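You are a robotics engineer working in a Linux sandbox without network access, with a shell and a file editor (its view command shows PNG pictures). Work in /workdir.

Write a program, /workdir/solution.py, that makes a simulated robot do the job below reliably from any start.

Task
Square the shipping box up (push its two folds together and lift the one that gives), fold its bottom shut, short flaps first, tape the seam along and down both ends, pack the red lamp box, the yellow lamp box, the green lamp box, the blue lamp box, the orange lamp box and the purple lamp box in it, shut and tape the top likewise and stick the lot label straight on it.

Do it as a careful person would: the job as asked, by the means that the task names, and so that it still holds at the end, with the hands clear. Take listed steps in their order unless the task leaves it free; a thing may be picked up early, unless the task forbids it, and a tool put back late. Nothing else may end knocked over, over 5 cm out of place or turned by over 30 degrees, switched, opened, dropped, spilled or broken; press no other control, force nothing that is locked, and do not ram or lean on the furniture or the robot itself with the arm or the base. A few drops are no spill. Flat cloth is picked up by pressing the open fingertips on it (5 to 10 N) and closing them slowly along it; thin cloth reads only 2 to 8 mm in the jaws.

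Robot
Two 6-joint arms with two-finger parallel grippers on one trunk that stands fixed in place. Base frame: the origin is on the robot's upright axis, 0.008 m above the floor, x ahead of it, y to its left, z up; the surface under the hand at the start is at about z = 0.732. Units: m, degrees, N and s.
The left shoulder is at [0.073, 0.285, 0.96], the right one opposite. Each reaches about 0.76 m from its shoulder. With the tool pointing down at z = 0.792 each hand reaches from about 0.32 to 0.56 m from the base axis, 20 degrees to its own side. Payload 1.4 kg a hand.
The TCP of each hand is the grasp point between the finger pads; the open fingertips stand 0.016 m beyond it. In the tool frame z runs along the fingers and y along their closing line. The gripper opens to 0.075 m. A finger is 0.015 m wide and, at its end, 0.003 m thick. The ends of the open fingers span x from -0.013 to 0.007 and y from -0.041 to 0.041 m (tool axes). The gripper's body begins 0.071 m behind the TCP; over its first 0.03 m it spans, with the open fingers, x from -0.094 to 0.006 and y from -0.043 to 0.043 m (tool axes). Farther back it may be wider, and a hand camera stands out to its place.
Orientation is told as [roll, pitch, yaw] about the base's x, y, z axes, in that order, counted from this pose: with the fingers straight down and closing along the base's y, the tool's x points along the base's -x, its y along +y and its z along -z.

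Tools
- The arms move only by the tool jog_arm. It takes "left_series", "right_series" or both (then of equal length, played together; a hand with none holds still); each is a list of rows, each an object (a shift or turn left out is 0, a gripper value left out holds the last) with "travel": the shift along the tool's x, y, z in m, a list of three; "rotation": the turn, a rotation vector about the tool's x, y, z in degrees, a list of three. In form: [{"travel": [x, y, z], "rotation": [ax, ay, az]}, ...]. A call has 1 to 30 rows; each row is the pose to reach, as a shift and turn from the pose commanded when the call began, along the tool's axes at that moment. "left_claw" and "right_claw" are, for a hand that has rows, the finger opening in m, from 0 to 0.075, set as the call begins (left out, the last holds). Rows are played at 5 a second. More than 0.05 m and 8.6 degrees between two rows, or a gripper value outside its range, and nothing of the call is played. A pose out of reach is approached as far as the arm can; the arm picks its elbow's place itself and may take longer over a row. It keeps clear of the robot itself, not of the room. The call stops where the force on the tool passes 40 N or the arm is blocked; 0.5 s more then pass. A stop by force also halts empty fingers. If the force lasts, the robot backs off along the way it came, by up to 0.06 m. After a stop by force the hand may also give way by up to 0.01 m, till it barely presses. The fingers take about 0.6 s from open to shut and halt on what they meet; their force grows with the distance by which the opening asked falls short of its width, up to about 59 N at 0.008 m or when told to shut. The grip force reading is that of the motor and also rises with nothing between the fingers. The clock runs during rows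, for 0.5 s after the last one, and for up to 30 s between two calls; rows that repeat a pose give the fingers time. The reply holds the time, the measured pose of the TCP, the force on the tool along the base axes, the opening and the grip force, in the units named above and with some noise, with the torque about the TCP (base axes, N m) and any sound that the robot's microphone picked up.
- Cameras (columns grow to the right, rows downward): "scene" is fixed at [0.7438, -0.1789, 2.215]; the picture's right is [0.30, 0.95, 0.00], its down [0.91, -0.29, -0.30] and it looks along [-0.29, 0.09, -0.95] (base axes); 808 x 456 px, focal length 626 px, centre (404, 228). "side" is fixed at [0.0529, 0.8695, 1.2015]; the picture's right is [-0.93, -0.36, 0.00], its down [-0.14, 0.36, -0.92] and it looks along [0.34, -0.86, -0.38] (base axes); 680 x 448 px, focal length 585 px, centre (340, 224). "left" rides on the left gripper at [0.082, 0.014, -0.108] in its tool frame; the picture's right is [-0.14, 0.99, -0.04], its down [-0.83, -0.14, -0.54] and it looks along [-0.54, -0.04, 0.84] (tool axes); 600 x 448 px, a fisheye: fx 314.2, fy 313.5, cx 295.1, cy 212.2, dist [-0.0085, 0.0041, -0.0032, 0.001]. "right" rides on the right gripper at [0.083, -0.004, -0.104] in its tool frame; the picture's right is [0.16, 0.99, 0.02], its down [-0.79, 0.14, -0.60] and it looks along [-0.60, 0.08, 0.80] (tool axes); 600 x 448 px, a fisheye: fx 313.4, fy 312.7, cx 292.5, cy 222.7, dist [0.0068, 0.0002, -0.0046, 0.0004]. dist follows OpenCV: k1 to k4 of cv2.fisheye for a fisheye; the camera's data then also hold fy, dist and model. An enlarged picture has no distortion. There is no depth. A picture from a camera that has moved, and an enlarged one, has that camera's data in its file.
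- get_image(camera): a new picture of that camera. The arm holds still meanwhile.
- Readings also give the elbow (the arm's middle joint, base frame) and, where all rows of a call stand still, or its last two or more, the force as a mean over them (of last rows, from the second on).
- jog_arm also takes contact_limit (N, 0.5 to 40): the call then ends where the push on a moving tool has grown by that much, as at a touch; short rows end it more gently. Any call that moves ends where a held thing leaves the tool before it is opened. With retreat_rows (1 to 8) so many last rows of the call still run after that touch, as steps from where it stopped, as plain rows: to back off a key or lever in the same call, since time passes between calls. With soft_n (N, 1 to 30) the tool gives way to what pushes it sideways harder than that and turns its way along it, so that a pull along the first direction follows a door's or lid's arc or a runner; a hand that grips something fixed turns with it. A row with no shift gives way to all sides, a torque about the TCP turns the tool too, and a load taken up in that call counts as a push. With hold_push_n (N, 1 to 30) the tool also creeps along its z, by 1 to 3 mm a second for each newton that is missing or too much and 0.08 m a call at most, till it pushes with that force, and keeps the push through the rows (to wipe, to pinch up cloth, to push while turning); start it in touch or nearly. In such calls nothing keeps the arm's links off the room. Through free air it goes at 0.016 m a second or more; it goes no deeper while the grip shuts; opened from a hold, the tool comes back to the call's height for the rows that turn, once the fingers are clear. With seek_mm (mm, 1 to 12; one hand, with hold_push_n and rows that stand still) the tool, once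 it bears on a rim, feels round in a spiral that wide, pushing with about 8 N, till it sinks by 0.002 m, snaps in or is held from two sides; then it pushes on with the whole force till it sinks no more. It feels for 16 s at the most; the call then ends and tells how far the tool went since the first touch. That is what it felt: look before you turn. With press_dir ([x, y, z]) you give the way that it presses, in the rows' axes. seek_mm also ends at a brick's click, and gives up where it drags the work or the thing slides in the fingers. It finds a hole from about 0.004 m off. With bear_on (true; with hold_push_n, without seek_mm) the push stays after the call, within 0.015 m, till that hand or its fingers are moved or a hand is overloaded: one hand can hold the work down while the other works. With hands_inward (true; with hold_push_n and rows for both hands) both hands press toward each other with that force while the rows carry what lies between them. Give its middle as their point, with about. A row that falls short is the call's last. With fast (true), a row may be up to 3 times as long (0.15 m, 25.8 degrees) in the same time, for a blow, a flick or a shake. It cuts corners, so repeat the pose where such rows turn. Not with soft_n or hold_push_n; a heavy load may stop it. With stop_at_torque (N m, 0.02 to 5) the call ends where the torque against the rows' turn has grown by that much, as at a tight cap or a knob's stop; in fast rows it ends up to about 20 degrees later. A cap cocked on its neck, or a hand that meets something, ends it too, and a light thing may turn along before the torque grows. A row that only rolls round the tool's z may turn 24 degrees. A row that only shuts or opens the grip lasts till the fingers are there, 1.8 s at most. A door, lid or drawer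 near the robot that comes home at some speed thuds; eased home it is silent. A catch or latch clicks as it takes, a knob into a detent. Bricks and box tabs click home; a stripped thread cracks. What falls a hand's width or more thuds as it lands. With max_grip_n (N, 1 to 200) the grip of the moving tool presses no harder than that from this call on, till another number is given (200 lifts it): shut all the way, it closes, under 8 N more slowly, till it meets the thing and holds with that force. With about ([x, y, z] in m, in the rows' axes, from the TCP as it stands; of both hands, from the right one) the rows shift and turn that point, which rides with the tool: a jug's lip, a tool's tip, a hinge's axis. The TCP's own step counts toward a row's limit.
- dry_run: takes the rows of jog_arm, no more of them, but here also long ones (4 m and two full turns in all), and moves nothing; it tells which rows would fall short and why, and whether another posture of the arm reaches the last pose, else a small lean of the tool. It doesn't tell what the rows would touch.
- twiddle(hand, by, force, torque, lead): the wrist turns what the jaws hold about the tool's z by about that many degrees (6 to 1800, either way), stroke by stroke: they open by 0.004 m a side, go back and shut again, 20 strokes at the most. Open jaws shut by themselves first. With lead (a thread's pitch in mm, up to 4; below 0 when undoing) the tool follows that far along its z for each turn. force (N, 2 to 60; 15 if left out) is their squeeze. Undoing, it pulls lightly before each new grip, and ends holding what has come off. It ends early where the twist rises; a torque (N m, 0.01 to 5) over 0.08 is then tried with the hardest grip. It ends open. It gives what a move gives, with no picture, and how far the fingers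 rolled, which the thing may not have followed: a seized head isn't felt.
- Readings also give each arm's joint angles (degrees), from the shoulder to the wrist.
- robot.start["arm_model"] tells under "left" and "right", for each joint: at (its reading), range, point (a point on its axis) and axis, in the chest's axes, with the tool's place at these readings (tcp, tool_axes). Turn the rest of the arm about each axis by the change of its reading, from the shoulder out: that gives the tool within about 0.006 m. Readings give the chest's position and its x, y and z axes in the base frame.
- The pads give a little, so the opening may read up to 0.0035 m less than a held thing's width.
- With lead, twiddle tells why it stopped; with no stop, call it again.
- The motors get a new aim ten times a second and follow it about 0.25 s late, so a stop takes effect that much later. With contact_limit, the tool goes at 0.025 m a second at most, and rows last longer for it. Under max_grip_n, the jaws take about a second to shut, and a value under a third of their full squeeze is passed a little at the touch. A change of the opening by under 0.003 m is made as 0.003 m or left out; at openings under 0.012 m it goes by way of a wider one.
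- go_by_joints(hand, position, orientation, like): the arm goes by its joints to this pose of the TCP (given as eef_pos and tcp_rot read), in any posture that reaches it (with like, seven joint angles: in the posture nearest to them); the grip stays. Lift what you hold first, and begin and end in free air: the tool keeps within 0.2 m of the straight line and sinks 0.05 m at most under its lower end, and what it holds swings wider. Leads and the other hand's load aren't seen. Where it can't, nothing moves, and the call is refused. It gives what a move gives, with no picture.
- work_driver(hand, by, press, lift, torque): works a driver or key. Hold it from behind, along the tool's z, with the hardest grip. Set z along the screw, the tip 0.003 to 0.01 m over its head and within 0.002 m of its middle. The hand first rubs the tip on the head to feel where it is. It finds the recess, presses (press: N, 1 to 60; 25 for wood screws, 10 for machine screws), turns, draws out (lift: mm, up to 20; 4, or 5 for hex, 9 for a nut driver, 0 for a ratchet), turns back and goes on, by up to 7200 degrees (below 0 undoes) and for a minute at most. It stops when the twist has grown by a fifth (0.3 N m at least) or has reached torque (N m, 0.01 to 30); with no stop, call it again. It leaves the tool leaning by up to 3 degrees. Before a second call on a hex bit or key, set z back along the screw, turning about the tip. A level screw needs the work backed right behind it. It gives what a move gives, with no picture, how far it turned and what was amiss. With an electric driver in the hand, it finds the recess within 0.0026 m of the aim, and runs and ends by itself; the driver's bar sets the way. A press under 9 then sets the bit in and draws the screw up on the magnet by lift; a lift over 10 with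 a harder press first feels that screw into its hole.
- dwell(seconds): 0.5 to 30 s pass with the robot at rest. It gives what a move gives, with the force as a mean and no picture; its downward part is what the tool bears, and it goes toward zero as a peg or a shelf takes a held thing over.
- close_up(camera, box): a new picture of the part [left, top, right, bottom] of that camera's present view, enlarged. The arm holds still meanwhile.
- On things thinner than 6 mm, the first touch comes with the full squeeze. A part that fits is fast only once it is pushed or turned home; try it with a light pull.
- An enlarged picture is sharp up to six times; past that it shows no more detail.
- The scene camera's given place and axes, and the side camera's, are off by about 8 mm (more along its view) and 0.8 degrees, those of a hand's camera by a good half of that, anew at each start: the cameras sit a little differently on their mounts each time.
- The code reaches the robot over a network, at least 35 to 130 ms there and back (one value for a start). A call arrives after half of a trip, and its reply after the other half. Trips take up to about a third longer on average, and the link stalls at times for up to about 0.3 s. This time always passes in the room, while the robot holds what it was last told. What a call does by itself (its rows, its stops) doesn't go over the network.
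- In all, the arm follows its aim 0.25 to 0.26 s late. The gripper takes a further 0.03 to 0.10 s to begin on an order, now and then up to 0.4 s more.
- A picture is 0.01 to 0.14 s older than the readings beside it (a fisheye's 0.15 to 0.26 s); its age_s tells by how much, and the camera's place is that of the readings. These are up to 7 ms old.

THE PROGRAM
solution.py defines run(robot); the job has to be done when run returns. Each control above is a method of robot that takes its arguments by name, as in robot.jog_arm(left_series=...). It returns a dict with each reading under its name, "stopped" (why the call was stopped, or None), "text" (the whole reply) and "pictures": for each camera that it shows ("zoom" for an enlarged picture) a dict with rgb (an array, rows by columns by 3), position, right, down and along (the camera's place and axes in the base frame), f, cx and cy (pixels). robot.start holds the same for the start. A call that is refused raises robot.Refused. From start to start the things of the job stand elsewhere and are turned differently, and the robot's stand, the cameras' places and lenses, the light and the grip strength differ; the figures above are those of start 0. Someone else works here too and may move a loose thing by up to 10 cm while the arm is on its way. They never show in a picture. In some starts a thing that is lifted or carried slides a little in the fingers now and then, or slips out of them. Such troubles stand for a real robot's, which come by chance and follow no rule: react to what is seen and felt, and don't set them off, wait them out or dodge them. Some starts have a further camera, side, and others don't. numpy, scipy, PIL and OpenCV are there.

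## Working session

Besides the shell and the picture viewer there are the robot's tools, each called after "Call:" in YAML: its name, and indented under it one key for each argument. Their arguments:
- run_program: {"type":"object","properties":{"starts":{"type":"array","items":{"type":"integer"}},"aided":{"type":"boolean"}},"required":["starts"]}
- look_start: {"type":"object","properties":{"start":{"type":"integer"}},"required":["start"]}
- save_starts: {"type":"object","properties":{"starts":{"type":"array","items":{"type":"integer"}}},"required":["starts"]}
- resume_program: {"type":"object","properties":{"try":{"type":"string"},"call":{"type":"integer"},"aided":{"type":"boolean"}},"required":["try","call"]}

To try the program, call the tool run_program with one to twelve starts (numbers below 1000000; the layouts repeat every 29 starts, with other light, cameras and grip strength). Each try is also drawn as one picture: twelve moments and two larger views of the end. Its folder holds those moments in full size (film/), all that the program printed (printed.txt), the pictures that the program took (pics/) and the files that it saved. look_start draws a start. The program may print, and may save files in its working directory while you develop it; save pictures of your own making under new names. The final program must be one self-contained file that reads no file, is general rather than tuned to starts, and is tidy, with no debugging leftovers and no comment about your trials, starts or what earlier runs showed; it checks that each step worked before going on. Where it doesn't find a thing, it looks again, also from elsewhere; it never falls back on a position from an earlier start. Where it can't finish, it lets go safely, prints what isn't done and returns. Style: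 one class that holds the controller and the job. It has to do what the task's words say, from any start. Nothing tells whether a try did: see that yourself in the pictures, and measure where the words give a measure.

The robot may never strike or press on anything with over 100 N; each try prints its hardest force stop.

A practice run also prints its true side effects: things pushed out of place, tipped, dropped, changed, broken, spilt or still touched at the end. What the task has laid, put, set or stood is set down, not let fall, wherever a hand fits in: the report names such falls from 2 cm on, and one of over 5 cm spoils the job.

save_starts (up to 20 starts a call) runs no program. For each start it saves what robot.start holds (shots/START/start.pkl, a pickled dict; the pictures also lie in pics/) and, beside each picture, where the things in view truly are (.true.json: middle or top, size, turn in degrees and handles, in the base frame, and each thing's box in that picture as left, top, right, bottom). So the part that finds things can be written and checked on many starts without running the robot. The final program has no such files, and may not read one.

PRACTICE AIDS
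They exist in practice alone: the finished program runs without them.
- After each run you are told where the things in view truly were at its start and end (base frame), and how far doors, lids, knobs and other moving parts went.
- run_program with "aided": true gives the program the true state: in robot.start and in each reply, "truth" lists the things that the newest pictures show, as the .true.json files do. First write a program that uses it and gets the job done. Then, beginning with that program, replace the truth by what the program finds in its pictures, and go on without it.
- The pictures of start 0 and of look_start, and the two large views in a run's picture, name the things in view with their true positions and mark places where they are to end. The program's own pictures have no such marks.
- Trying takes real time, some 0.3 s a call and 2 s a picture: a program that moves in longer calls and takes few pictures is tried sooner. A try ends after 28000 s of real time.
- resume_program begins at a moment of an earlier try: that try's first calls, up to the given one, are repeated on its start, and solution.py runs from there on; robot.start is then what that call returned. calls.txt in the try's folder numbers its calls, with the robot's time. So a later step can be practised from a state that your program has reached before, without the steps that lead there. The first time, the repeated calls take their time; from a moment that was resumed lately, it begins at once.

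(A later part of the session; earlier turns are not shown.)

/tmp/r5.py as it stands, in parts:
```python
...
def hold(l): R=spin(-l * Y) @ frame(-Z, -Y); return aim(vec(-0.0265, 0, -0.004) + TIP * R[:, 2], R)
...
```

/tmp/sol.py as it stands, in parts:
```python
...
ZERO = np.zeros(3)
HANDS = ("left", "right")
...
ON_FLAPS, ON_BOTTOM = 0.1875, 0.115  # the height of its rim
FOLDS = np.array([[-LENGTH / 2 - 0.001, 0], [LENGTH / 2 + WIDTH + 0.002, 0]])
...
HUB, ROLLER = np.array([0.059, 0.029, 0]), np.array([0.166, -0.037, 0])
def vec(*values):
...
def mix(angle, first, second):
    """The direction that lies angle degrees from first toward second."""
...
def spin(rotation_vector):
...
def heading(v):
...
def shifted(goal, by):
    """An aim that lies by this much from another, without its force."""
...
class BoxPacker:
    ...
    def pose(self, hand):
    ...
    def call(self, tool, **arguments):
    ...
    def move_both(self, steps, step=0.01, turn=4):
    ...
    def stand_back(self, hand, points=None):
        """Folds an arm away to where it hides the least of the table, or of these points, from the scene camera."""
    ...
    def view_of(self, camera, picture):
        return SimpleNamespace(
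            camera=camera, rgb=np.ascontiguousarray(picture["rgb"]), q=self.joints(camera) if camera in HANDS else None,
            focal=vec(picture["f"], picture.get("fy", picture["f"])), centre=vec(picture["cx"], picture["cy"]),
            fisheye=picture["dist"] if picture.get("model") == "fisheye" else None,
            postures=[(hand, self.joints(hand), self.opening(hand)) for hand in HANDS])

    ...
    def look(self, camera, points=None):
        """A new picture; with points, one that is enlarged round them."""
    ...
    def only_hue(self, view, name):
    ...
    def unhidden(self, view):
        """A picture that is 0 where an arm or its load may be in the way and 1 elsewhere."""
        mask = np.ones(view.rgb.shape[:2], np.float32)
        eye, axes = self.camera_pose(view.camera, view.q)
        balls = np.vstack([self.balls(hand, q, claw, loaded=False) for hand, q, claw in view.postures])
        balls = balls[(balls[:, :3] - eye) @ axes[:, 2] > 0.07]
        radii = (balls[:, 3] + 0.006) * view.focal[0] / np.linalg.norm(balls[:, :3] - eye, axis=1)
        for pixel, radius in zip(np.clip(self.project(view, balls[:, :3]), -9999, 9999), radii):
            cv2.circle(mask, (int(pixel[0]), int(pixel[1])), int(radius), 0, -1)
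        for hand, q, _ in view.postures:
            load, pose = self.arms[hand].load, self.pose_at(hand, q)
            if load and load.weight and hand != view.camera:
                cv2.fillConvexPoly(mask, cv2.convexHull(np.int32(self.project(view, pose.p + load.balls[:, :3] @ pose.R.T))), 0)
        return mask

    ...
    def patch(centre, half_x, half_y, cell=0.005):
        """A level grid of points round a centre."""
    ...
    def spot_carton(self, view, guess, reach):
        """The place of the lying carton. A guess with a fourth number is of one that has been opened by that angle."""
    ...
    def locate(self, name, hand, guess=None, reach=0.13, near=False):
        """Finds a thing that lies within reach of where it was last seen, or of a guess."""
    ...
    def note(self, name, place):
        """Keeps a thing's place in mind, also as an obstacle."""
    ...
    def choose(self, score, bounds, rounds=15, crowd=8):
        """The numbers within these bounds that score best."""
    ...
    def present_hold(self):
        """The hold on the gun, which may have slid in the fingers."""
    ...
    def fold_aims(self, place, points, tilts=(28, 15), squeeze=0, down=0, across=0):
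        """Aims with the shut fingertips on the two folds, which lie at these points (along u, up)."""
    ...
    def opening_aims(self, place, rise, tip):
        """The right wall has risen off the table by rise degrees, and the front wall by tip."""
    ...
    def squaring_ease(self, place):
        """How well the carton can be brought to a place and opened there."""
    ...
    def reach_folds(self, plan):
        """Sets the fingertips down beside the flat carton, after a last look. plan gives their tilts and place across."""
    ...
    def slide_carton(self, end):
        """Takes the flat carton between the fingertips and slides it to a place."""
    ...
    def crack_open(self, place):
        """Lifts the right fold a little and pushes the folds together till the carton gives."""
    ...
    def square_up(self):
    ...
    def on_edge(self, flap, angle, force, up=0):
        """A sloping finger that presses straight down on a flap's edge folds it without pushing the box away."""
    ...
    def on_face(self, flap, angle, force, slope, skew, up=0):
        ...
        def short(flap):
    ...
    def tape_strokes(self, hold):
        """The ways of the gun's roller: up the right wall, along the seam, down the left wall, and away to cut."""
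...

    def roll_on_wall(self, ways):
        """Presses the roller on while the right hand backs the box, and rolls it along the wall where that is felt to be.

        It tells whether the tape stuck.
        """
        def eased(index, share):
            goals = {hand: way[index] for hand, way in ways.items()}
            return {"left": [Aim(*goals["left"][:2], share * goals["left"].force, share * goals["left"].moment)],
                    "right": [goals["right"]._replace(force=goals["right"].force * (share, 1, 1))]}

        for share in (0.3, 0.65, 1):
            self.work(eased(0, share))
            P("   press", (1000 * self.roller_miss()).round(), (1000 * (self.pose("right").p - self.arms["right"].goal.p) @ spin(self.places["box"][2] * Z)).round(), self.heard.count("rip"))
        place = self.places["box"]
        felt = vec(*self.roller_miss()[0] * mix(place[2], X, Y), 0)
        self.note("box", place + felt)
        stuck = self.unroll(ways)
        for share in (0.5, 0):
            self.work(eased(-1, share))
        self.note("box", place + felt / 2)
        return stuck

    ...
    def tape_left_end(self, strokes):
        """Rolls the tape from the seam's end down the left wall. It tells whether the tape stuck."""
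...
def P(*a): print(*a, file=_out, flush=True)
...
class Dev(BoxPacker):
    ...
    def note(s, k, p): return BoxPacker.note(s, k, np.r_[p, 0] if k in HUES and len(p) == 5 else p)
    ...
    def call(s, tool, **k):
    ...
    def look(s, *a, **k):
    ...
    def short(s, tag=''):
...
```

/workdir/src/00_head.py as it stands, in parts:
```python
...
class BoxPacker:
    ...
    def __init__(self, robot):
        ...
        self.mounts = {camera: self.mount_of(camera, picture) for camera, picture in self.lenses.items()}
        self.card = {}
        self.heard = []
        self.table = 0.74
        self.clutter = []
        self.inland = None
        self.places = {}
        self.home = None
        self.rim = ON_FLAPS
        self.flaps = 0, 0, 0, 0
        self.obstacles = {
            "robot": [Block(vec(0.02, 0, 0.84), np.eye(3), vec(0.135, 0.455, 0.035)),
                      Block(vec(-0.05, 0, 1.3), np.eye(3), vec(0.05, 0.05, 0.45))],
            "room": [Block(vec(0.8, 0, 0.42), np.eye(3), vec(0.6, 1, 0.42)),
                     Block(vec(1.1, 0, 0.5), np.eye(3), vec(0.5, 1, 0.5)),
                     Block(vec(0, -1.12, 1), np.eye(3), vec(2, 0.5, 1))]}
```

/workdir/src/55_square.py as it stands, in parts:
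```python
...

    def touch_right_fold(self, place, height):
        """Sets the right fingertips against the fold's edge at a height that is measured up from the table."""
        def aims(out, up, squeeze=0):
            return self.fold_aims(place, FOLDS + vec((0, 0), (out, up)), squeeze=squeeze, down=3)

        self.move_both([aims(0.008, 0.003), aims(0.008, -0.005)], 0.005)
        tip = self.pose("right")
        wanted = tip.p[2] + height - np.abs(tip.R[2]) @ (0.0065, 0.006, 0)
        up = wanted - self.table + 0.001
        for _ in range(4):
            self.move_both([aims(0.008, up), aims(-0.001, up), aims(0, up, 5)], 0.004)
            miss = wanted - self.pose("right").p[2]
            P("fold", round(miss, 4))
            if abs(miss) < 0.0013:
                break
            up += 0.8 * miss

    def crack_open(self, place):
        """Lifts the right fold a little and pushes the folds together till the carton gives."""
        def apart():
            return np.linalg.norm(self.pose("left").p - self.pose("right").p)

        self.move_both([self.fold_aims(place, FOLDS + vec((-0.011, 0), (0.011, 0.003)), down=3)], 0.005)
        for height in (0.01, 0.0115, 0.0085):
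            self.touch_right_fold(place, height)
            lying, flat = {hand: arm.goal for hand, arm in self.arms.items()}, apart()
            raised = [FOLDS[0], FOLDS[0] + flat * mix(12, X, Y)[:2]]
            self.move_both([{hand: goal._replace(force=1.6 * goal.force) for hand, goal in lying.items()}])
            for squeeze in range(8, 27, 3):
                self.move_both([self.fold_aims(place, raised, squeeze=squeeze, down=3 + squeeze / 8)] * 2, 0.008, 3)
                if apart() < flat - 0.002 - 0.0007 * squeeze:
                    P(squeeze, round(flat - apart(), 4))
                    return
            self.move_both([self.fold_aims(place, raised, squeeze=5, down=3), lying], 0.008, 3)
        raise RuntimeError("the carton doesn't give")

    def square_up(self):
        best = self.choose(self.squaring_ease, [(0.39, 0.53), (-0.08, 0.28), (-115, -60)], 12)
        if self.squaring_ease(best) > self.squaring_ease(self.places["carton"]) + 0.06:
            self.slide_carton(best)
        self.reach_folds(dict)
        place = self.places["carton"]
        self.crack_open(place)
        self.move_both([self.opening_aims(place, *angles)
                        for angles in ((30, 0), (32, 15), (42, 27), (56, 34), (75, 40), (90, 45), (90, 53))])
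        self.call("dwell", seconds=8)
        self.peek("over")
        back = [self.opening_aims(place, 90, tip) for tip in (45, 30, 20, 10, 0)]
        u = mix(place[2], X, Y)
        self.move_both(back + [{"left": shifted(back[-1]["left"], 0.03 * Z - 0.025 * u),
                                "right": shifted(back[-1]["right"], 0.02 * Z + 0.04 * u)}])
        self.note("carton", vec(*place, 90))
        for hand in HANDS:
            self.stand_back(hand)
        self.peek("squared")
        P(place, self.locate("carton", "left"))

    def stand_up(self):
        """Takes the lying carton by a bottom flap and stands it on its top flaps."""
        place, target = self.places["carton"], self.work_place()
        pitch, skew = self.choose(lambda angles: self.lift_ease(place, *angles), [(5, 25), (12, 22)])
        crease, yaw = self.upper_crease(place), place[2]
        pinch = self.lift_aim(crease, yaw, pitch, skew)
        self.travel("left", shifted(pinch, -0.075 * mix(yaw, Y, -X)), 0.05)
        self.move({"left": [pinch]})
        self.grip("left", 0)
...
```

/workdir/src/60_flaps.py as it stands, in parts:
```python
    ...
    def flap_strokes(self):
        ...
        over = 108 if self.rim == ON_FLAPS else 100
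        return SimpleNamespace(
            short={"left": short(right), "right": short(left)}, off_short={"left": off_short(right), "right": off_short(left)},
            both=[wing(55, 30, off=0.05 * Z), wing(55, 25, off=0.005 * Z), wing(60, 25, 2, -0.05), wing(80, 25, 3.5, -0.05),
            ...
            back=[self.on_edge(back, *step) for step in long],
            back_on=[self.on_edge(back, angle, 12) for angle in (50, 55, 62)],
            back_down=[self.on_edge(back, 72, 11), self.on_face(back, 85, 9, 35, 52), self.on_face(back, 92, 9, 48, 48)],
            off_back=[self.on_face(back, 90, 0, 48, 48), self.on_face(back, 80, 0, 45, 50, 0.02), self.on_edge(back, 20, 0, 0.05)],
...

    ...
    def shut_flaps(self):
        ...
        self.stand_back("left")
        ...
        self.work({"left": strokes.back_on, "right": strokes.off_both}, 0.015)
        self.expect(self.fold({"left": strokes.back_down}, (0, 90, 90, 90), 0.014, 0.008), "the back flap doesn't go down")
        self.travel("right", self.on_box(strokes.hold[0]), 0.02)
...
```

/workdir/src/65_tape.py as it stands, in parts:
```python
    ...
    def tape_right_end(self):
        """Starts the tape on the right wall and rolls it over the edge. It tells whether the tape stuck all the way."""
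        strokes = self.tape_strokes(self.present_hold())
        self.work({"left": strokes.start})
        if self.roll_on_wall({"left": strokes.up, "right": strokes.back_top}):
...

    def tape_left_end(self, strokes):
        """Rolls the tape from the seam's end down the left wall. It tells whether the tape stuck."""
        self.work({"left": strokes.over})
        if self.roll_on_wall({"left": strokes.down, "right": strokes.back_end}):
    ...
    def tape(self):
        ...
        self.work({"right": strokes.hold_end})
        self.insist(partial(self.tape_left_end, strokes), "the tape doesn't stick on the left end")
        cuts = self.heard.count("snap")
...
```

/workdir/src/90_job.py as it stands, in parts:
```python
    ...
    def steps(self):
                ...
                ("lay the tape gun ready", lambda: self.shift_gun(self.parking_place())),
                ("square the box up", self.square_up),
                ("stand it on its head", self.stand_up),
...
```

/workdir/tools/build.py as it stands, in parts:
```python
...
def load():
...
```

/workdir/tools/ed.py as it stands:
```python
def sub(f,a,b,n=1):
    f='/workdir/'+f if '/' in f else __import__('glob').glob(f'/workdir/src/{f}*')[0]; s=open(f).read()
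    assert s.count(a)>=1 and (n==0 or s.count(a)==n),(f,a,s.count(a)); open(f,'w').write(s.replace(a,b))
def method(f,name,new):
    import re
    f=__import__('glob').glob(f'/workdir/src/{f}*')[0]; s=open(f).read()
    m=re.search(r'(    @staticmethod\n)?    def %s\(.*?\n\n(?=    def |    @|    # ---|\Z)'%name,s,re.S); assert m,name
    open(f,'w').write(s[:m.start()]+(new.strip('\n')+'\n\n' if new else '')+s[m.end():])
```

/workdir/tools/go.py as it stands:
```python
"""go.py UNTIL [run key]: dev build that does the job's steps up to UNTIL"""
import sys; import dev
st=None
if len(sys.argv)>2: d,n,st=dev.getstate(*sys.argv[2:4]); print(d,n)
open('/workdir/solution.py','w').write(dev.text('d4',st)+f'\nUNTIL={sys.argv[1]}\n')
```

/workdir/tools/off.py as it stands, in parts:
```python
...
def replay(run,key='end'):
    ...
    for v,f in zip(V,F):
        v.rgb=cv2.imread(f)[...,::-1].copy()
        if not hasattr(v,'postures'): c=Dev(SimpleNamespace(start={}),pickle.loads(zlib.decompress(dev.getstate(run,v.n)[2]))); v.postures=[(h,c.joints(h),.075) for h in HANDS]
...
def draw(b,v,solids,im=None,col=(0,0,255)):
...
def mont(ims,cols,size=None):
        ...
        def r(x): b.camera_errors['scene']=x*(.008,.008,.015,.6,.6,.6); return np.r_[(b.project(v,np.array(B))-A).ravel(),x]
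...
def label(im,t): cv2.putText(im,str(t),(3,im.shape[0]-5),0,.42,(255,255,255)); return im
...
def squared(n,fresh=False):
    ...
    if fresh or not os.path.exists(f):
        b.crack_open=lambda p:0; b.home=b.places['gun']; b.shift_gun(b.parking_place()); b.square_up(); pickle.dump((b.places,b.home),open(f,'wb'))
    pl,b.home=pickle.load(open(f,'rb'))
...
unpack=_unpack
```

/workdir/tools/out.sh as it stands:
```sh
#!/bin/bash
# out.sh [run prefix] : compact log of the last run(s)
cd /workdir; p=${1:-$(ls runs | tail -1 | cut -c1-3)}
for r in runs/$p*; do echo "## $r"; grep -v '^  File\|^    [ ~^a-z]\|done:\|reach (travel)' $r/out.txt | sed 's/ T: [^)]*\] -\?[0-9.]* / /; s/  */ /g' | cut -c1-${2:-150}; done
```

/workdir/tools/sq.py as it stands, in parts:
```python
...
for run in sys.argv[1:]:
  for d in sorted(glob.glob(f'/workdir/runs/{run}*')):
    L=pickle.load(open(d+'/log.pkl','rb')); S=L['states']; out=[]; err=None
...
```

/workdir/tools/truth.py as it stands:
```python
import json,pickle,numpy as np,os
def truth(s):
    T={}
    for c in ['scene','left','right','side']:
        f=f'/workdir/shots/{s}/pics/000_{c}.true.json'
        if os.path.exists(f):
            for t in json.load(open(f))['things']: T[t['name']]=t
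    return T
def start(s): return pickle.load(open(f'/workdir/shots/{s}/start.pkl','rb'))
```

```bash
cd /workdir && cat > /tmp/e.py <<'E'
from ed import *
method('55','touch_right_fold','''    def folds_held(self, place):
        """Whether the carton is still between the fingertips: if one slips off, the left one runs on."""
        return (self.pose("left").p[:2] - place[:2]) @ mix(place[2], X, Y)[:2] < FOLDS[0, 0] + 0.008

    def touch_right_fold(self, place, height):
        """Sets the right fingertips against the fold's edge at a height that is measured up from the table."""
        def aims(out, up, squeeze=0):
            return self.fold_aims(place, FOLDS + vec((0, 0), (out, up)), squeeze=squeeze, down=3)

        self.move_both([aims(0.01, 0.003), aims(0.01, -0.009)], 0.005)
        tip = self.pose("right")
        wanted = min(tip.p[2] - self.table, 0.003) + height - np.abs(tip.R[2]) @ (0.0065, 0.006, 0)
        up = wanted + 0.001
        for _ in range(4):
            self.move_both([aims(0.008, up), aims(-0.001, up), aims(0, up, 5)], 0.004)
            miss = self.table + wanted - self.pose("right").p[2]
            P("fold", round(miss, 4))
            if abs(miss) < 0.0013 or not self.folds_held(place):
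                break
            up += 0.8 * miss
        return self.folds_held(place)
''')
method('55','crack_open','''    def crack_open(self, place):
        """Lifts the right fold a little and pushes the folds together. It tells whether the carton gave."""
        def apart():
            return np.linalg.norm(self.pose("left").p - self.pose("right").p)

        self.move_both([self.fold_aims(place, FOLDS + vec((-0.011, 0), (0.011, 0.003)), down=3)], 0.005)
        for _ in range(3):
            if not self.touch_right_fold(place, next(self.fold_heights)):
                break
            lying, flat = {hand: arm.goal for hand, arm in self.arms.items()}, apart()
            raised = [FOLDS[0], FOLDS[0] + flat * mix(12, X, Y)[:2]]
            self.move_both([{hand: goal._replace(force=1.6 * goal.force) for hand, goal in lying.items()}])
            for squeeze in range(8, 27, 3):
                self.move_both([self.fold_aims(place, raised, squeeze=squeeze, down=3 + squeeze / 8)] * 2, 0.008, 3)
                if apart() < flat - 0.002 - 0.0007 * squeeze:
                    P(squeeze, round(flat - apart(), 4))
                    return apart() > flat - 0.003 * squeeze
            self.move_both([self.fold_aims(place, raised, squeeze=5, down=3), lying], 0.008, 3)
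        return False
''')
method('55','square_up','''    def square_up(self):
        """Opens the carton so far past square that it springs back to square. It tells whether it did."""
        best = self.choose(self.squaring_ease, [(0.39, 0.53), (-0.08, 0.28), (-115, -60)], 12)
        if self.squaring_ease(best) > self.squaring_ease(self.places["carton"]) + 0.06:
            self.slide_carton(best)
        self.reach_folds(dict)
        place = self.places["carton"]
        gave = self.crack_open(place)
        if gave:
            self.move_both([self.opening_aims(place, *angles)
                            for angles in ((30, 0), (32, 15), (42, 27), (56, 34), (75, 40), (90, 45), (90, 53))])
            self.call("dwell", seconds=8)
            self.move_both([self.opening_aims(place, 90, tip) for tip in (45, 30, 20, 10, 0)])
            self.note("carton", vec(*place, 90))
        u = mix(place[2], X, Y)
        self.move_both([{hand: shifted(self.arms[hand].goal, by)
                         for hand, by in zip(HANDS, (0.03 * Z - 0.025 * u, 0.02 * Z + 0.04 * gave * u))}])
        for hand in HANDS:
            self.stand_back(hand)
        opened = self.spot_carton(self.look("scene", self.patch(vec(*place[:2], self.table), 0.25, 0.3, 0.05).reshape(-1, 3)),
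                                  vec(*place, 90), 0.1) if gave else None
        P(place, opened)
        self.short("squared")
        if opened is None or opened[3] < 45:
            self.locate("carton", "left", place)
            return False
        self.note("carton", opened)
        return True
''')
sub('00','''        self.rim = ON_FLAPS
''','''        self.fold_heights = itertools.cycle((0.01, 0.0115, 0.0085, 0.0105, 0.013))
        self.rim = ON_FLAPS
''')
sub('90','("square the box up", self.square_up)','("square the box up", partial(self.insist, self.square_up, "the carton doesn\'t open"))')
E
./py /tmp/e.py; ./py -c "
import itertools,pickle,sys;print(sys.version);print(len(pickle.dumps(itertools.cycle((1,2)))))"; cat dev/d4.py; for s in 0 2 7; do sed -n '/ s4$/,/ s5$/p' runs/104_start$s/out.txt | grep -v '^  File\|^    [ ~^a-z]\| box \[\|done' | sed 's/ T: [^)]*\] -\?[0-9.]* / /; s/  */ /g; s/90 in//' | cut -c1-100 | tr '\n' ' '; echo; done
```

```text
3.13.15 (main, Aug  5 2026, 12:25:43) [GCC 15.3.0]
77
def main(s):
    if s.rim is None: s.rim=ON_FLAPS; s.flaps=0,0,0,0
    if not hasattr(s,'home'): s.home=vec(.579,.2336,25.2)
    s.done=getattr(s,'done',0)
    for i,(what,step) in list(enumerate(s.steps()))[s.done:UNTIL]:
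        t=time.process_time(); step(); s.done=i+1; s.mark(f's{i+1}'); P('   done:',what,'cpu',round(time.process_time()-t))
== [134] t=262.8 s4  miss left [8. 0. 5.]  [138] (0, 56, 0, 0)  [0.436, 0.056, 0.913] th [87.5, 92.5] bb=0 fb=0 ft=0 rb=110 rt=0 [143] reach -6.7 right [47. 65. 19. 77. 91. 38.]  miss right [-6. -2. 3.]  [144] (0, 56, 0, 56)  [0.437, 0.054, 0.913] th [87.4, 92.6] bb=0 fb=0 lb=112 lt=0 rb=56 [145] reach -16.8 right [47. 64. 14. 83. 91. 38.]  miss right [-1. 0. 0.]  [149] (0, 90, 0, 90)  [0.437, 0.049, 0.913] th [87.4, 92.6] bb=-1 fb=-1 lb=91 lt=0 rb=99  miss left [-2. 6. 12.]  [152] (0, 90, 40, 90)  [0.436, 0.049, 0.913] th [87.4, 92.6] bb=34 fb=-2 lb=92 lt=0 rb=99  miss left [-5. 16. 11.]  [155] (0, 90, 90, 90)  [0.429, 0.046, 0.912] th [87.4, 92.6] bb=72 fb=-5 lb=87 lt=0 rb=89 [160] reach (travel) -24.1 left [ 14. 24. 43. 111. 28. -15.]  miss left [ -2. -12. 5.]  [162] (90, 90, 90, 90)  [0.428, 0.046, 0.912] th [87.4, 92.6] bb=90 fb=90 lb=90 rb=90 == [164] t=339.6 s5 
== [142] t=280.5 s4  miss left [6. 0. 1.]  [146] (0, 56, 0, 0)  [0.417, 0.054, 0.924] th [87.5, 92.5] bb=-1 bt=0 fb=0 ft=0 rb=110  miss right [-8. -1. 3.]  [152] (0, 56, 0, 56)  [0.417, 0.053, 0.924] th [87.4, 92.6] bb=-1 fb=0 lb=109 lt=0 rb=56 [153] reach -15.1 right [48. 63. 14. 85. 93. 39.]  miss right [-1. 1. 1.]  [157] (0, 90, 0, 90)  [0.418, 0.046, 0.924] th [87.4, 92.6] bb=-1 fb=-1 lb=91 lt=0 rb=100  miss left [-2. 2. 5.]  [160] (0, 90, 40, 90)  [0.418, 0.046, 0.924] th [87.4, 92.6] bb=42 fb=-4 lb=91 lt=0 rb=99  miss left [-5. 14. 10.]  [163] (0, 90, 90, 90)  [0.406, 0.04, 0.924] th [87.4, 92.6] bb=68 fb=-1 lb=87 lt=0 rb=89 [168] reach (travel) -24.7 left [ 15. 21. 43. 111. 26. -18.]  miss left [ -4. -15. 3.]  [170] (90, 90, 90, 90)  [0.405, 0.039, 0.924] th [87.4, 92.6] bb=90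 fb=90 lb=90 rb=90 == [172] t=355.4 s5 
== [135] t=265.5 s4  miss left [ 6. -0. 2.]  [139] (0, 56, 0, 0)  [0.421, 0.063, 0.927] th [92.1] bb=0 bt=0 fb=0 ft=1 lb=0 rb=107  miss right [-10. 1. 4.]  [145] (0, 56, 0, 56)  [0.422, 0.065, 0.927] th [87.4, 92.6] bb=0 fb=0 lb=110 lt=0 rb=54 [146] reach -15.1 right [49. 62. 14. 83. 91. 42.]  miss right [ 2. -1. 0.]  [150] (0, 90, 0, 90)  [0.425, 0.064, 0.927] th [87.4, 92.6] bb=0 fb=-1 ft=0 lb=88 rb=100  miss left [-1. -1. 2.]  [153] (0, 90, 40, 90)  [0.425, 0.064, 0.927] th [87.4, 92.6] bb=43 fb=-4 lb=88 rb=100  miss left [-5. 14. 9.]  [156] (0, 90, 90, 90)  [0.412, 0.059, 0.927] th [87.4, 92.6] bb=66 fb=-1 lb=87 lt=0 rb=89 [161] reach (travel) -32.9 left [ 11. 23. 38. 119. 25. -24.]  miss left [ -4. -12. 1.]  [163] (90, 90, 90, 90)  [0.41, 0.059, 0.927] th [87.4, 92.6] bb=90 fb=90 lb=90 lt=0 rb=90 == [165] t=343.8 s5 <string>:2: DeprecationWarning: Pickle, copy, and deepcopy support will be removed from itertools in Python 3.14.
```

```bash
cd /workdir && cat > /tmp/e.py <<'E'
from ed import *
sub('60','self.on_edge(back, 72, 11), self.on_face(back, 85, 9, 35, 52), self.on_face(back, 92, 9, 48, 48)','self.on_edge(back, 72, 13), self.on_face(back, 85, 12, 30, 52), self.on_face(back, 92, 12, 45, 48)')
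sub('60','(0, 90, 90, 90), 0.014, 0.008)','(0, 90, 90, 90), 0.02, 0.008)')
E
./py /tmp/e.py; ./py tools/go.py 6 104_start9 s5
```

```text
/workdir/runs/104_start9 165
```

Call:
resume_program:
  try: "104_start9"
  call: 165
  aided: true

```text
start 9: the program ran to its end; ended at 428 s after 47 calls; force stops 0; side effects: small carton back bottom is still touched; sc gun is still touched; small carton front bottom is still touched; picture: runs/107_start9/film.png
truly, at the start (base frame, m): shipping box middle [0.418, 0.145, 0.733], turned -81.0 degrees; red lamp box middle [0.509, -0.266, 0.775], turned 134.0 degrees; shipping box inside top [0.369, 0.137, 0.81], turned -81.0 degrees; yellow lamp box middle [0.475, -0.203, 0.775], turned -90.0 degrees; green lamp box middle [0.56, -0.38, 0.775], turned -119.0 degrees; blue lamp box middle [0.39, -0.312, 0.775], turned 142.0 degrees; orange lamp box middle [0.37, -0.236, 0.775], turned 73.0 degrees; purple lamp box middle [0.366, -0.42, 0.775], turned 151.0 degrees; lot label middle [0.544, 0.537, 0.806], turned -80.0 degrees; shipping box back bottom flap middle [0.348, -0.018, 0.742], turned to 0.0 degrees (shut 90.0, open 0.0); shipping box front bottom flap middle [0.325, 0.13, 0.733], turned to 0.0 degrees (shut 90.0, open 0.0); shipping box left bottom flap middle [0.323, 0.166, 0.74], turned to 0.0 degrees (shut 90.0, open 0.0); shipping box back wall middle [0.441, -0.003, 0.742], turned to 178.0 degrees (shut 90.0, open 0.0); shipping box left wall middle [0.412, 0.18, 0.74], turned to 2.0 degrees (shut 90.0, open 0.0); shipping box back top flap middle [0.534, 0.011, 0.742], turned to 0.0 degrees (shut 90.0, open 0.0); shipping box front top flap middle [0.51, 0.16, 0.733], turned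 to 0.0 degrees (shut 90.0, open 0.0)
truly, at the end (base frame, m): shipping box middle [0.34, 0.04, 0.863], turned -72.0 degrees; red lamp box middle [0.509, -0.266, 0.775], turned 134.0 degrees; shipping box inside top [0.414, 0.063, 0.913], turned -72.0 degrees; yellow lamp box middle [0.475, -0.203, 0.775], turned -90.0 degrees; green lamp box middle [0.56, -0.38, 0.775], turned -119.0 degrees; blue lamp box middle [0.39, -0.312, 0.775], turned 142.0 degrees; orange lamp box middle [0.37, -0.236, 0.775], turned 73.0 degrees; purple lamp box middle [0.366, -0.42, 0.775], turned 151.0 degrees; lot label middle [0.544, 0.537, 0.806], turned -80.0 degrees; shipping box back bottom flap middle [0.452, 0.069, 0.918], turned to 90.3 degrees (shut 90.0, open 0.0); shipping box front bottom flap middle [0.377, 0.051, 0.92], turned to 88.6 degrees (shut 90.0, open 0.0); shipping box right bottom flap middle [0.439, -0.01, 0.915], turned to 90.0 degrees (shut 90.0, open 0.0); blue tape gun middle [0.448, -0.073, 1.074], turned -76.0 degrees; shipping box left bottom flap middle [0.391, 0.13, 0.915], turned to 90.0 degrees (shut 90.0, open 0.0); shipping box back wall middle [0.489, 0.08, 0.863], turned to 92.6 degrees (shut 90.0, open 0.0); shipping box right wall middle [0.449, -0.046, 0.863], turned to 87.4 degrees (shut 90.0, open 0.0)
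truly, parts that move: shipping box back bottom flap turns from 90 (shut) to 0 (open) degrees: 0 at the start, -7 to 90.3 on the way, 90.3 at the end; shipping box front bottom flap turns from 90 (shut) to 0 (open) degrees: 0 at the start, -5.1 to 90.3 on the way, 88.6 at the end; shipping box left bottom flap turns from 90 (shut) to 0 (open) degrees: 0 at the start, 0 to 114.7 on the way, 90 at the end; shipping box back wall turns from 90 (shut) to 0 (open) degrees: 178 at the start, 45 to 178 on the way, 92.6 at the end; shipping box left wall turns from 90 (shut) to 0 (open) degrees: 2 at the start, 2 to 135 on the way, 87.4 at the end; shipping box back top flap turns from 90 (shut) to 0 (open) degrees: 0 at the start, -2.2 to 1.3 on the way, 1.3 at the end; shipping box front top flap turns from 90 (shut) to 0 (open) degrees: 0 at the start, 0 to 6 on the way, 2.6 at the end; shipping box left top flap turns from 90 (shut) to 0 (open) degrees: 0 at the start, 0 to 0.1 on the way, 0.1 at the end
```

```bash
cd /workdir && bash tools/out.sh 107 | grep -v ' box \['; cat > tools/ends.py <<'E'
from off import *
ims=[]
for run in sys.argv[1:]:
  for d in sorted(glob.glob(f'/workdir/runs/{run}*')):
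    N=[int(l.split()[1]) for l in open(d+'/out.txt') if l.startswith('ENDPIC')]
    if N: ims+=[label(cv2.resize(np.uint8(255*(v.rgb[...,::-1]/v.rgb.max())**.8),(256,192),interpolation=cv2.INTER_AREA),d[-7:]+' %d'%v.n) for v in replay(d.split('/')[-1])[1] if v.n in N]
mont(ims,4)
E
./py tools/ends.py 107
```

```text
## runs/107_start9
 taping ease 0.1707191366886557 -0.8910065241883678
 seat [ 0.0004 0.0003 -0. -0.0138 -1.5698 0.2225] 0.98
 press [-8. 3. -2.] [ 2. -2. -4.] 0
 press [-11. 3. 0.] [ 3. -2. -5.] 0
 press [-17. 3. 0.] [ 4. -2. -5.] 0
 heard [] [-2. 1. 0.]
 AGAIN: the tape doesn't stick on the right end
 seat [ 0.0008 0.0003 -0.0001 0.0295 -1.5594 -0.5434] 0.95
 press [-9. 1. -1.] [ 1. -2. -4.] 0
 press [-12. 2. 1.] [ 2. -1. -4.] 0
 press [-17. 2. -1.] [ 4. -1. -5.] 0
 heard [] [-2. 1. 0.]
 AGAIN: the tape doesn't stick on the right end
 seat [ 0.001 0.0003 -0.0001 -0.0253 -1.3582 -0.4074] 0.95
 press [-9. 4. -2.] [ 2. -1. -4.] 0
 press [-11. 3. -2.] [ 2. -1. -4.] 1
 press [-17. 3. -1.] [ 4. -1. -5.] 1
 heard [] [-2. -0. 2.]
[211] !! heard: snap
 AGAIN: the tape doesn't stick on the right end
ABORT Traceback (most recent call last):
RuntimeError: the tape doesn't stick on the right end

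== [212] t=427.8 endTraceback (most recent call last):
  File "/workdir/tools/ends.py", line 7, in <module>
    mont(ims,4)
    ~~~~^^^^^^^
  File "/workdir/tools/off.py", line 19, in mont
    size=size or ims[0].shape[1::-1]; ims=[cv2.resize(i if i.ndim==3 else cv2.cvtColor(np.uint8(127+127*i),cv2.COLOR_GRAY2BGR),size,interpolation=cv2.INTER_AREA) for i in ims]; ims+=[ims[0]*0]*(-len(ims)%cols)
                 ~~~^^^
IndexError: list index out of range
```

View /workdir/view/a.png

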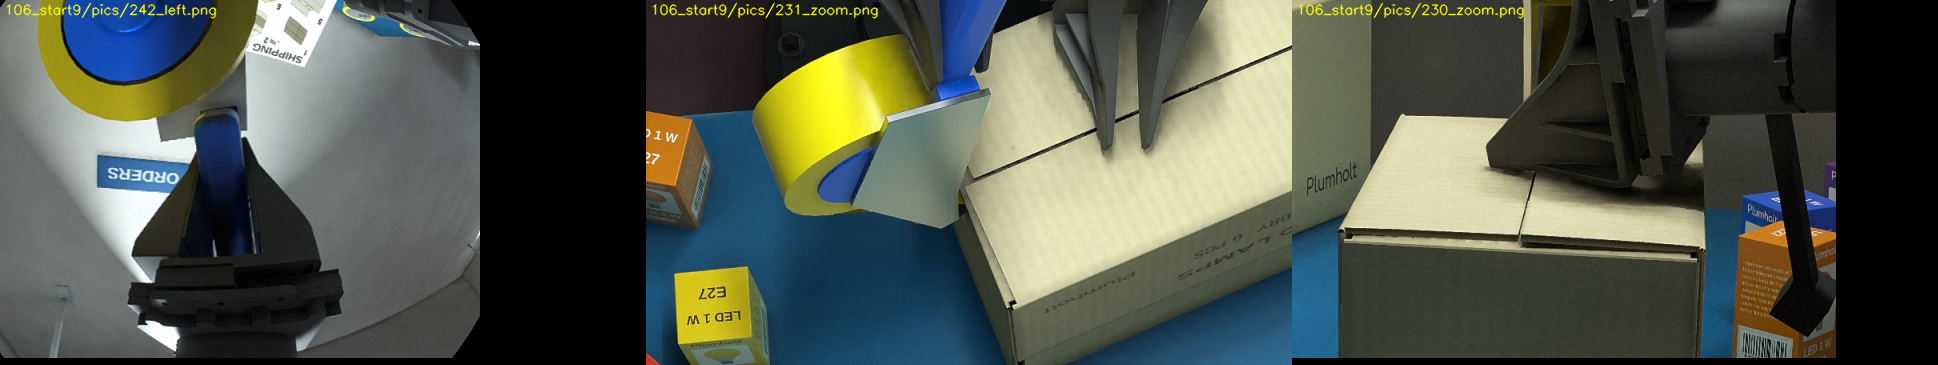

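```bash
cd /workdir && cat > /tmp/c10.py <<'E'
from off import *
once=0
for run in sys.argv[1:]:
  for d in sorted(glob.glob(f'/workdir/runs/{run}*')):
    L=pickle.load(open(d+'/log.pkl','rb')); S=L['states']
    for v in unpack(L['views']):
        t=v.truth.get('blue tape gun')
        if not t: continue
        b=Dev(SimpleNamespace(start={}),pickle.loads(zlib.decompress(S[v.n]))); l=b.arms['left'].load
        if not (l and 'box' in b.places): continue
        if not once: once=1; print(t)
        p=b.pose('left'); R=p.R@l.hold.R.T; o=p.p-R@l.hold.p
        print(d[-10:],v.n,v.camera,((t['centre']-o)@R*1000).round(),'yaw',t['yaw'],round(heading(R[:,0])),round(heading(R[:,2])+90),'tilt',t.get('tilt'),'pitch',round(np.degrees(np.arcsin(R[2,0]))),'roll',round(np.degrees(np.arcsin(R[2,2]))),'box',b.places['box'][2:].round(1))
E
./py /tmp/c10.py 104_start0 104_start1 104_start7 104_start9 106 107 | cut -c1-250
```

```text
{'name': 'blue tape gun', 'centre': [0.519, 0.575, 0.796], 'size': [0.307, 0.125, 0.058], 'yaw': -44.0, 'tilt': 1, 'foot_top_z': [0.765, 0.827], 'handles': [[0.44, 0.628, 0.795]]}
104_start0 176 left [28. 16. -5.] yaw -44.0 -44 210 tilt 1 pitch 1 roll 89 box [-70.8  85.2]
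104_start0 180 left [30. 18. -2.] yaw -66.0 -71 -71 tilt 92 pitch -68 roll 0 box [-70.8  85.2]
104_start0 193 scene [28. 20. -2.] yaw -72.0 -72 -71 tilt 90 pitch -48 roll 1 box [-70.8  85.2]
104_start0 196 right [27. 20. -1.] yaw -72.0 -72 -71 tilt 90 pitch -48 roll 1 box [-70.8  85.2]
104_start0 199 side [29. 16. -3.] yaw -71.0 -71 -71 tilt 91 pitch -38 roll -1 box [-70.8  85.2]
104_start0 206 side [30. 15. -2.] yaw -70.0 -69 -70 tilt 92 pitch -38 roll -1 box [-70.8  85.2]
104_start0 220 left [26. 16. -5.] yaw -44.0 -44 250 tilt 1 pitch 0 roll 90 box [-70.8  85.2]
104_start1 173 left [28. 18. -6.] yaw -37.0 -38 192 tilt 1 pitch 0 roll 90 box [-77.4  88. ]
104_start1 177 left [29. 19. -1.] yaw -74.0 -77 -77 tilt 92 pitch -67 roll 0 box [-77.4  88. ]
104_start1 190 scene [26. 22. -2.] yaw -79.0 -79 -78 tilt 89 pitch -49 roll 1 box [-77.4  88. ]
104_start1 193 right [26. 22. -2.] yaw -79.0 -79 -78 tilt 89 pitch -49 roll 1 box [-77.2  87.5]
104_start1 196 side [26. 18. -4.] yaw -77.0 -76 -77 tilt 90 pitch -38 roll -1 box [-77.2  87.5]
104_start1 203 side [26. 17. -5.] yaw -76.0 -75 -76 tilt 91 pitch -38 roll -1 box [-77.2  87.5]
104_start1 217 left [30. 18. -6.] yaw -38.0 -38 253 tilt 1 pitch 0 roll 90 box [-77.2  87.5]
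104_start7 177 left [26. 18. -2.] yaw -29.0 -30 215 tilt 1 pitch 1 roll 89 box [-74.7  86.4]
104_start7 181 left [24. 18.  0.] yaw -70.0 -74 -75 tilt 92 pitch -68 roll 0 box [-74.7  86.4]
104_start9 177 left [20. 16. -1.] yaw 122.0 121 15 tilt 1 pitch 1 roll 89 box [-72.2  87.9]
104_start9 181 left [26. 18.  1.] yaw -67.0 -72 -72 tilt 92 pitch -68 roll 0 box [-72.2  87.9]
106_start9 195 left [26. 25.  7.] yaw -77.0 -73 -72 tilt 89 pitch -76 roll 0 box [-72.2  87.9]
106_start9 196 side [26. 25.  7.] yaw -77.0 -73 -72 tilt 89 pitch -76 roll 0 box [-72.2  87.9]
106_start9 197 scene [26. 25.  7.] yaw -77.0 -73 -72 tilt 89 pitch -76 roll 0 box [-72.2  87.9]
106_start9 207 left [25. 20.  6.] yaw -74.0 -72 -72 tilt 90 pitch -71 roll 0 box [-72.2  87.9]
107_start9 177 left [20. 18. -1.] yaw 123.0 121 13 tilt 1 pitch 1 roll 89 box [-72.2  87.6]
107_start9 181 left [27. 17.  4.] yaw -73.0 -72 -72 tilt 90 pitch -68 roll 0 box [-72.2  87.6]
107_start9 190 scene [26. 18.  5.] yaw -77.0 -72 -72 tilt 88 pitch -67 roll 0 box [-72.2  87.6]
107_start9 192 left [26. 18.  5.] yaw -77.0 -72 -72 tilt 88 pitch -67 roll 0 box [-72.4  88.4]
107_start9 201 scene [26. 17.  5.] yaw -77.0 -72 -72 tilt 89 pitch -67 roll 0 box [-72.4  88.4]
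107_start9 203 left [26. 17.  5.] yaw -77.0 -72 -72 tilt 89 pitch -67 roll 0 box [-72.6  88.6]
107_start9 212 scene [27. 18.  4.] yaw -76.0 -72 -72 tilt 89 pitch -67 roll 0 box [-72.7  88.6]
```

```bash
cd /workdir && cat > /tmp/e.py <<'E'
from ed import *
sub('30','camera=camera, rgb=np','camera=camera, watched=camera, rgb=np')
sub('30','hand != view.camera:','hand != view.watched:')
sub('30','0 where an arm or its load may be in the way and 1 elsewhere.','0 where an arm, or a load that isn\'t being watched, may be in the way and 1 elsewhere.')
sub('tools/off.py',"        v.rgb=cv2.imread(f)","        v.watched=getattr(v,'watched',v.camera); v.rgb=cv2.imread(f)")
sub('65','''    def roll_on_wall(''','''    def roll_offset(self):
        """How far across the box the scene camera sees the gun's roll from where it is thought to be."""
        def shape(shift):
            return [roll + shift @ spin(self.places["box"][2] * Z).T]

        pose, hold = self.pose("left"), self.arms["left"].load.hold
        rim = HUB + 0.0545 * mix(np.arange(0, 360, 15)[:, None], X, Y)
        roll = pose.p + (np.vstack([rim - 0.024 * Z, rim + 0.024 * Z]) - hold.p) @ hold.R @ pose.R.T
        view = self.look("scene", self.patch(roll.mean(0), 0.12, 0.12, 0.12).reshape(-1, 3))
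        view.watched = "left"
        shift, met = self.fit([view], [self.only_hue(view, "yellow")], shape, ZERO, (0.008, 0.008, 0.002), (24, 12, 5))
        P("   roll", (1000 * shift).round(1), round(met, 2))
        return shift[1] if met > 0.3 else 0

    def roll_on_wall(''')
E
./py /tmp/e.py; cat > /tmp/c11.py <<'E'
from off import *
import off; off.P=lambda *a:print(*a,end=' ')
ims=[]
for run in sys.argv[1:]:
    _,V=replay(run); S=pickle.load(open(glob.glob(f'/workdir/runs/{run}*')[0]+'/log.pkl','rb'))['states']
    for v in V:
        t=v.truth.get('blue tape gun')
        if not t or v.camera!='scene': continue
        b=Dev(SimpleNamespace(start={}),pickle.loads(zlib.decompress(S[v.n]))); l=b.arms['left'].load
        if not (l and 'box' in b.places): continue
        p=b.pose('left'); R=p.R@l.hold.R.T; o=p.p-R@l.hold.p; b.look=lambda *a:v; f=b.fit
        def fit(vs,ls,shape,*a): r=f(vs,ls,shape,*a); ims.append(draw(b,v,shape(r[0]))); return r
        b.fit=fit; b.roll_offset(); print(run,v.n,(1000*(t['centre']-o-R@vec(.027,.018,-.003))@spin(b.places['box'][2]*Z)).round())
mont(ims[:4],2,(560,316))
E
./py /tmp/c11.py 106 107 104_start0 104_start1 093 096
```

```text
   roll [  7.1 -11.2  -0.4] 0.59 106 197 [  6. -10.   2.]
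   roll [-0.  -7.5  0.1] 0.5 107 190 [-1. -8.  1.]
   roll [-0.1 -6.8  0.1] 0.5 107 201 [-1. -8.  0.]
   roll [ 0.4 -6.6  0. ] 0.55 107 212 [-0. -7.  0.]
   roll [ 3.  -5.4 -0.3] 0.69 104_start0 193 [ 2. -1.  1.]
   roll [ 9.7  1.6 -0.3] 0.69 104_start1 190 [ 2. -1.  4.]
   roll [ 0.8 -3.4 -0.2] 0.62 093 204 [-2. -4.  3.]
   roll [-0.3 -0.8  0.2] 0.61 096 478 [-2. -3.  3.]
```

View /workdir/view/a.png

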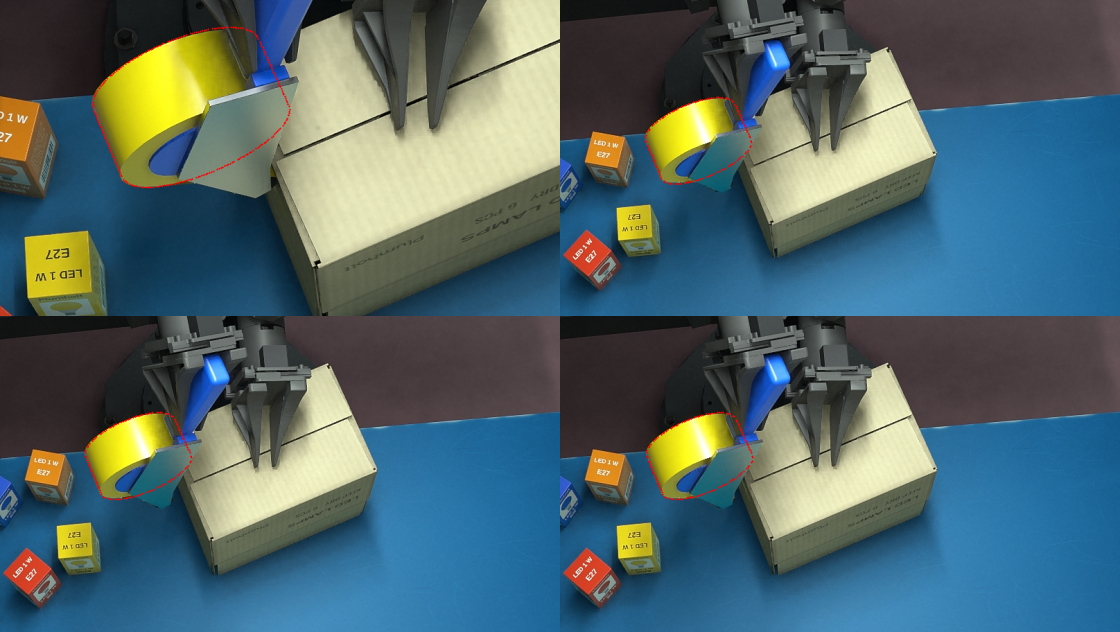

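```bash
cd /workdir && cat > /tmp/e.py <<'E'
from ed import *
method('65','roll_offset','''    def aligned_strokes(self):
        """The strokes for the present hold, shifted across the seam by what the scene camera sees the roll stand off."""
        def shape(shift):
            return [roll + shift @ spin(self.places["box"][2] * Z).T]

        hold, pose = self.present_hold(), self.pose("left")
        rim = HUB + 0.0545 * mix(np.arange(0, 360, 15)[:, None], X, Y)
        roll = pose.p + (np.vstack([rim - 0.024 * Z, rim + 0.024 * Z]) - hold.p) @ hold.R @ pose.R.T
        view = self.look("scene", self.patch(roll.mean(0), 0.12, 0.12, 0.12).reshape(-1, 3))
        view.watched = "left"
        shift, met = self.fit([view], [self.only_hue(view, "yellow")], shape, ZERO, (0.008, 0.008, 0.002), (24, 12, 5))
        P("   roll", (1000 * shift).round(1), round(met, 2))
        return self.tape_strokes(shifted(hold, 1.4 * shift[1] * (met > 0.3) * Z))
''')
sub('65','        strokes = self.tape_strokes(self.present_hold())\n','        strokes = self.aligned_strokes()\n')
sub('65','''    def tape_left_end(self, strokes):
        """Rolls the tape from the seam's end down the left wall. It tells whether the tape stuck."""
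''','''    def tape_left_end(self):
        """Rolls the tape from the seam's end down the left wall. It tells whether the tape stuck."""
        strokes = self.aligned_strokes()
''')
sub('65','partial(self.tape_left_end, strokes)','self.tape_left_end')
E
./py /tmp/e.py; ./py tools/go.py 6 104_start9 s5
```

```text
/workdir/runs/104_start9 165
```

Call:
resume_program:
  try: "104_start9"
  call: 165
  aided: true

```text
start 9: the program ran to its end; ended at 472 s after 67 calls; force stops 0; side effects: none; picture: runs/108_start9/film.png
truly, at the start (base frame, m): shipping box middle [0.418, 0.145, 0.733], turned -81.0 degrees; red lamp box middle [0.509, -0.266, 0.775], turned 134.0 degrees; shipping box inside top [0.369, 0.137, 0.81], turned -81.0 degrees; yellow lamp box middle [0.475, -0.203, 0.775], turned -90.0 degrees; green lamp box middle [0.56, -0.38, 0.775], turned -119.0 degrees; blue lamp box middle [0.39, -0.312, 0.775], turned 142.0 degrees; orange lamp box middle [0.37, -0.236, 0.775], turned 73.0 degrees; purple lamp box middle [0.366, -0.42, 0.775], turned 151.0 degrees; lot label middle [0.544, 0.537, 0.806], turned -80.0 degrees; shipping box back bottom flap middle [0.348, -0.018, 0.742], turned to 0.0 degrees (shut 90.0, open 0.0); shipping box front bottom flap middle [0.325, 0.13, 0.733], turned to 0.0 degrees (shut 90.0, open 0.0); shipping box left bottom flap middle [0.323, 0.166, 0.74], turned to 0.0 degrees (shut 90.0, open 0.0); shipping box back wall middle [0.441, -0.003, 0.742], turned to 178.0 degrees (shut 90.0, open 0.0); shipping box left wall middle [0.412, 0.18, 0.74], turned to 2.0 degrees (shut 90.0, open 0.0); shipping box back top flap middle [0.534, 0.011, 0.742], turned to 0.0 degrees (shut 90.0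, open 0.0); shipping box front top flap middle [0.51, 0.16, 0.733], turned to 0.0 degrees (shut 90.0, open 0.0)
truly, at the end (base frame, m): shipping box middle [0.34, 0.042, 0.863], turned -71.0 degrees; red lamp box middle [0.509, -0.266, 0.775], turned 134.0 degrees; shipping box inside top [0.413, 0.066, 0.913], turned -71.0 degrees; yellow lamp box middle [0.475, -0.203, 0.775], turned -90.0 degrees; green lamp box middle [0.56, -0.38, 0.775], turned -119.0 degrees; blue lamp box middle [0.39, -0.312, 0.775], turned 142.0 degrees; orange lamp box middle [0.37, -0.236, 0.775], turned 73.0 degrees; purple lamp box middle [0.366, -0.42, 0.775], turned 151.0 degrees; lot label middle [0.544, 0.537, 0.806], turned -80.0 degrees; shipping box left wall middle [0.378, 0.169, 0.863], turned to 87.4 degrees (shut 90.0, open 0.0); shipping box left bottom flap middle [0.388, 0.132, 0.915], turned to 89.9 degrees (shut 90.0, open 0.0); shipping box right bottom flap middle [0.439, -0.006, 0.915], turned to 89.9 degrees (shut 90.0, open 0.0); shipping box right wall middle [0.45, -0.043, 0.863], turned to 87.4 degrees (shut 90.0, open 0.0); shipping box front bottom flap middle [0.376, 0.054, 0.918], turned to 90.2 degrees (shut 90.0, open 0.0); blue tape gun middle [0.446, 0.477, 0.76], turned 122.0 degrees; shipping box left top flap middle [0.378, 0.169, 0.773], turned to 0.1 degrees (shut 90.0, open 0.0)
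truly, parts that move: shipping box back bottom flap turns from 90 (shut) to 0 (open) degrees: 0 at the start, 0 to 90.3 on the way, 90.2 at the end; shipping box front bottom flap turns from 90 (shut) to 0 (open) degrees: 0 at the start, 0 to 90.2 on the way, 90.2 at the end; shipping box left bottom flap turns from 90 (shut) to 0 (open) degrees: 0 at the start, 0 to 90 on the way, 89.9 at the end; shipping box back wall turns from 90 (shut) to 0 (open) degrees: 178 at the start, 92.5 to 178 on the way, 92.6 at the end; shipping box left wall turns from 90 (shut) to 0 (open) degrees: 2 at the start, 2 to 87.5 on the way, 87.4 at the end; shipping box back top flap turns from 90 (shut) to 0 (open) degrees: 0 at the start, 0 to 0 on the way, 0 at the end; shipping box front top flap turns from 90 (shut) to 0 (open) degrees: 0 at the start, -0.6 to 1.5 on the way, 1.5 at the end; shipping box right bottom flap turns from 90 (shut) to 0 (open) degrees: 90 at the start, 89.9 to 90 on the way, 89.9 at the end
```

```bash
cd /workdir && bash tools/out.sh 108 | grep -v ' box \['; ./py /tmp/c10.py 108 | tail -n +2; ./py tools/ends.py 108 2>&1 | tail -1
```

```text
## runs/108_start9
 taping ease 0.17047385744547716 -0.8910065241883678
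 seat [ 0.0003 0.0002 -0.0001 0.074 -1.2404 0.2053] 0.97
 roll [-1. -6.6 -0.1] 0.52
 press [-7. 2. 1.] [ 2. -1. -4.] 0
 press [-11. 3. 2.] [ 4. -2. -5.] 1
 press [-16. 2. -1.] [ 4. -1. -5.] 1
 heard ['rip'] [-2. -2. -1.]
 heard ['rip'] [ 1. -1. 1.]
 heard ['rip', 'rip', 'rip', 'rip', 'rip', 'rip'] [ 0. -2. -4.]
 seat [ 0.0001 -0. -0.0001 0.0025 -0.9332 -0.2141] 0.89
 roll [ 2.9 -8. -0.5] 0.57
 press [-2. 5. 4.] [ 2. -3. -1.] 10
 press [-0. 4. 5.] [ 1. -4. -1.] 10
 press [2. 3. 6.] [-2. -6. -1.] 10
 heard ['rip'] [ 0. 8. 11.]
[205] !! stopped in row 1 (right hand): the held thing left the tool; the commanded pose is now the measured one
[213] !! heard: snap
 seat [ 0.0005 0.0001 -0.0001 -0.0506 -0.9767 0.3009] 0.94
ENDPIC 227
ENDPIC 231
== [232] t=471.6 s6
== [232] t=471.6 end
108_start9 177 left [20. 17. -2.] yaw 122.0 121 11 tilt 1 pitch 1 roll 89 box [-72.2  87.5]
108_start9 181 left [26. 17.  3.] yaw -73.0 -72 -72 tilt 90 pitch -67 roll 0 box [-72.2  87.5]
108_start9 182 scene [25. 17.  4.] yaw -73.0 -69 -72 tilt 90 pitch -67 roll -1 box [-72.2  87.5]
108_start9 194 scene [25. 20.  3.] yaw -76.0 -73 -73 tilt 89 pitch -48 roll 0 box [-72.2  87.5]
108_start9 198 left [25. 20.  3.] yaw -76.0 -73 -73 tilt 89 pitch -48 roll 0 box [-73.1  88.2]
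108_start9 199 scene [25. 20.  3.] yaw -76.0 -73 -73 tilt 89 pitch -48 roll 0 box [-73.1  88.2]
108_start9 220 left [22. 16. -1.] yaw 122.0 122 -57 tilt 2 pitch 0 roll 89 box [-73.1  88.2]
```

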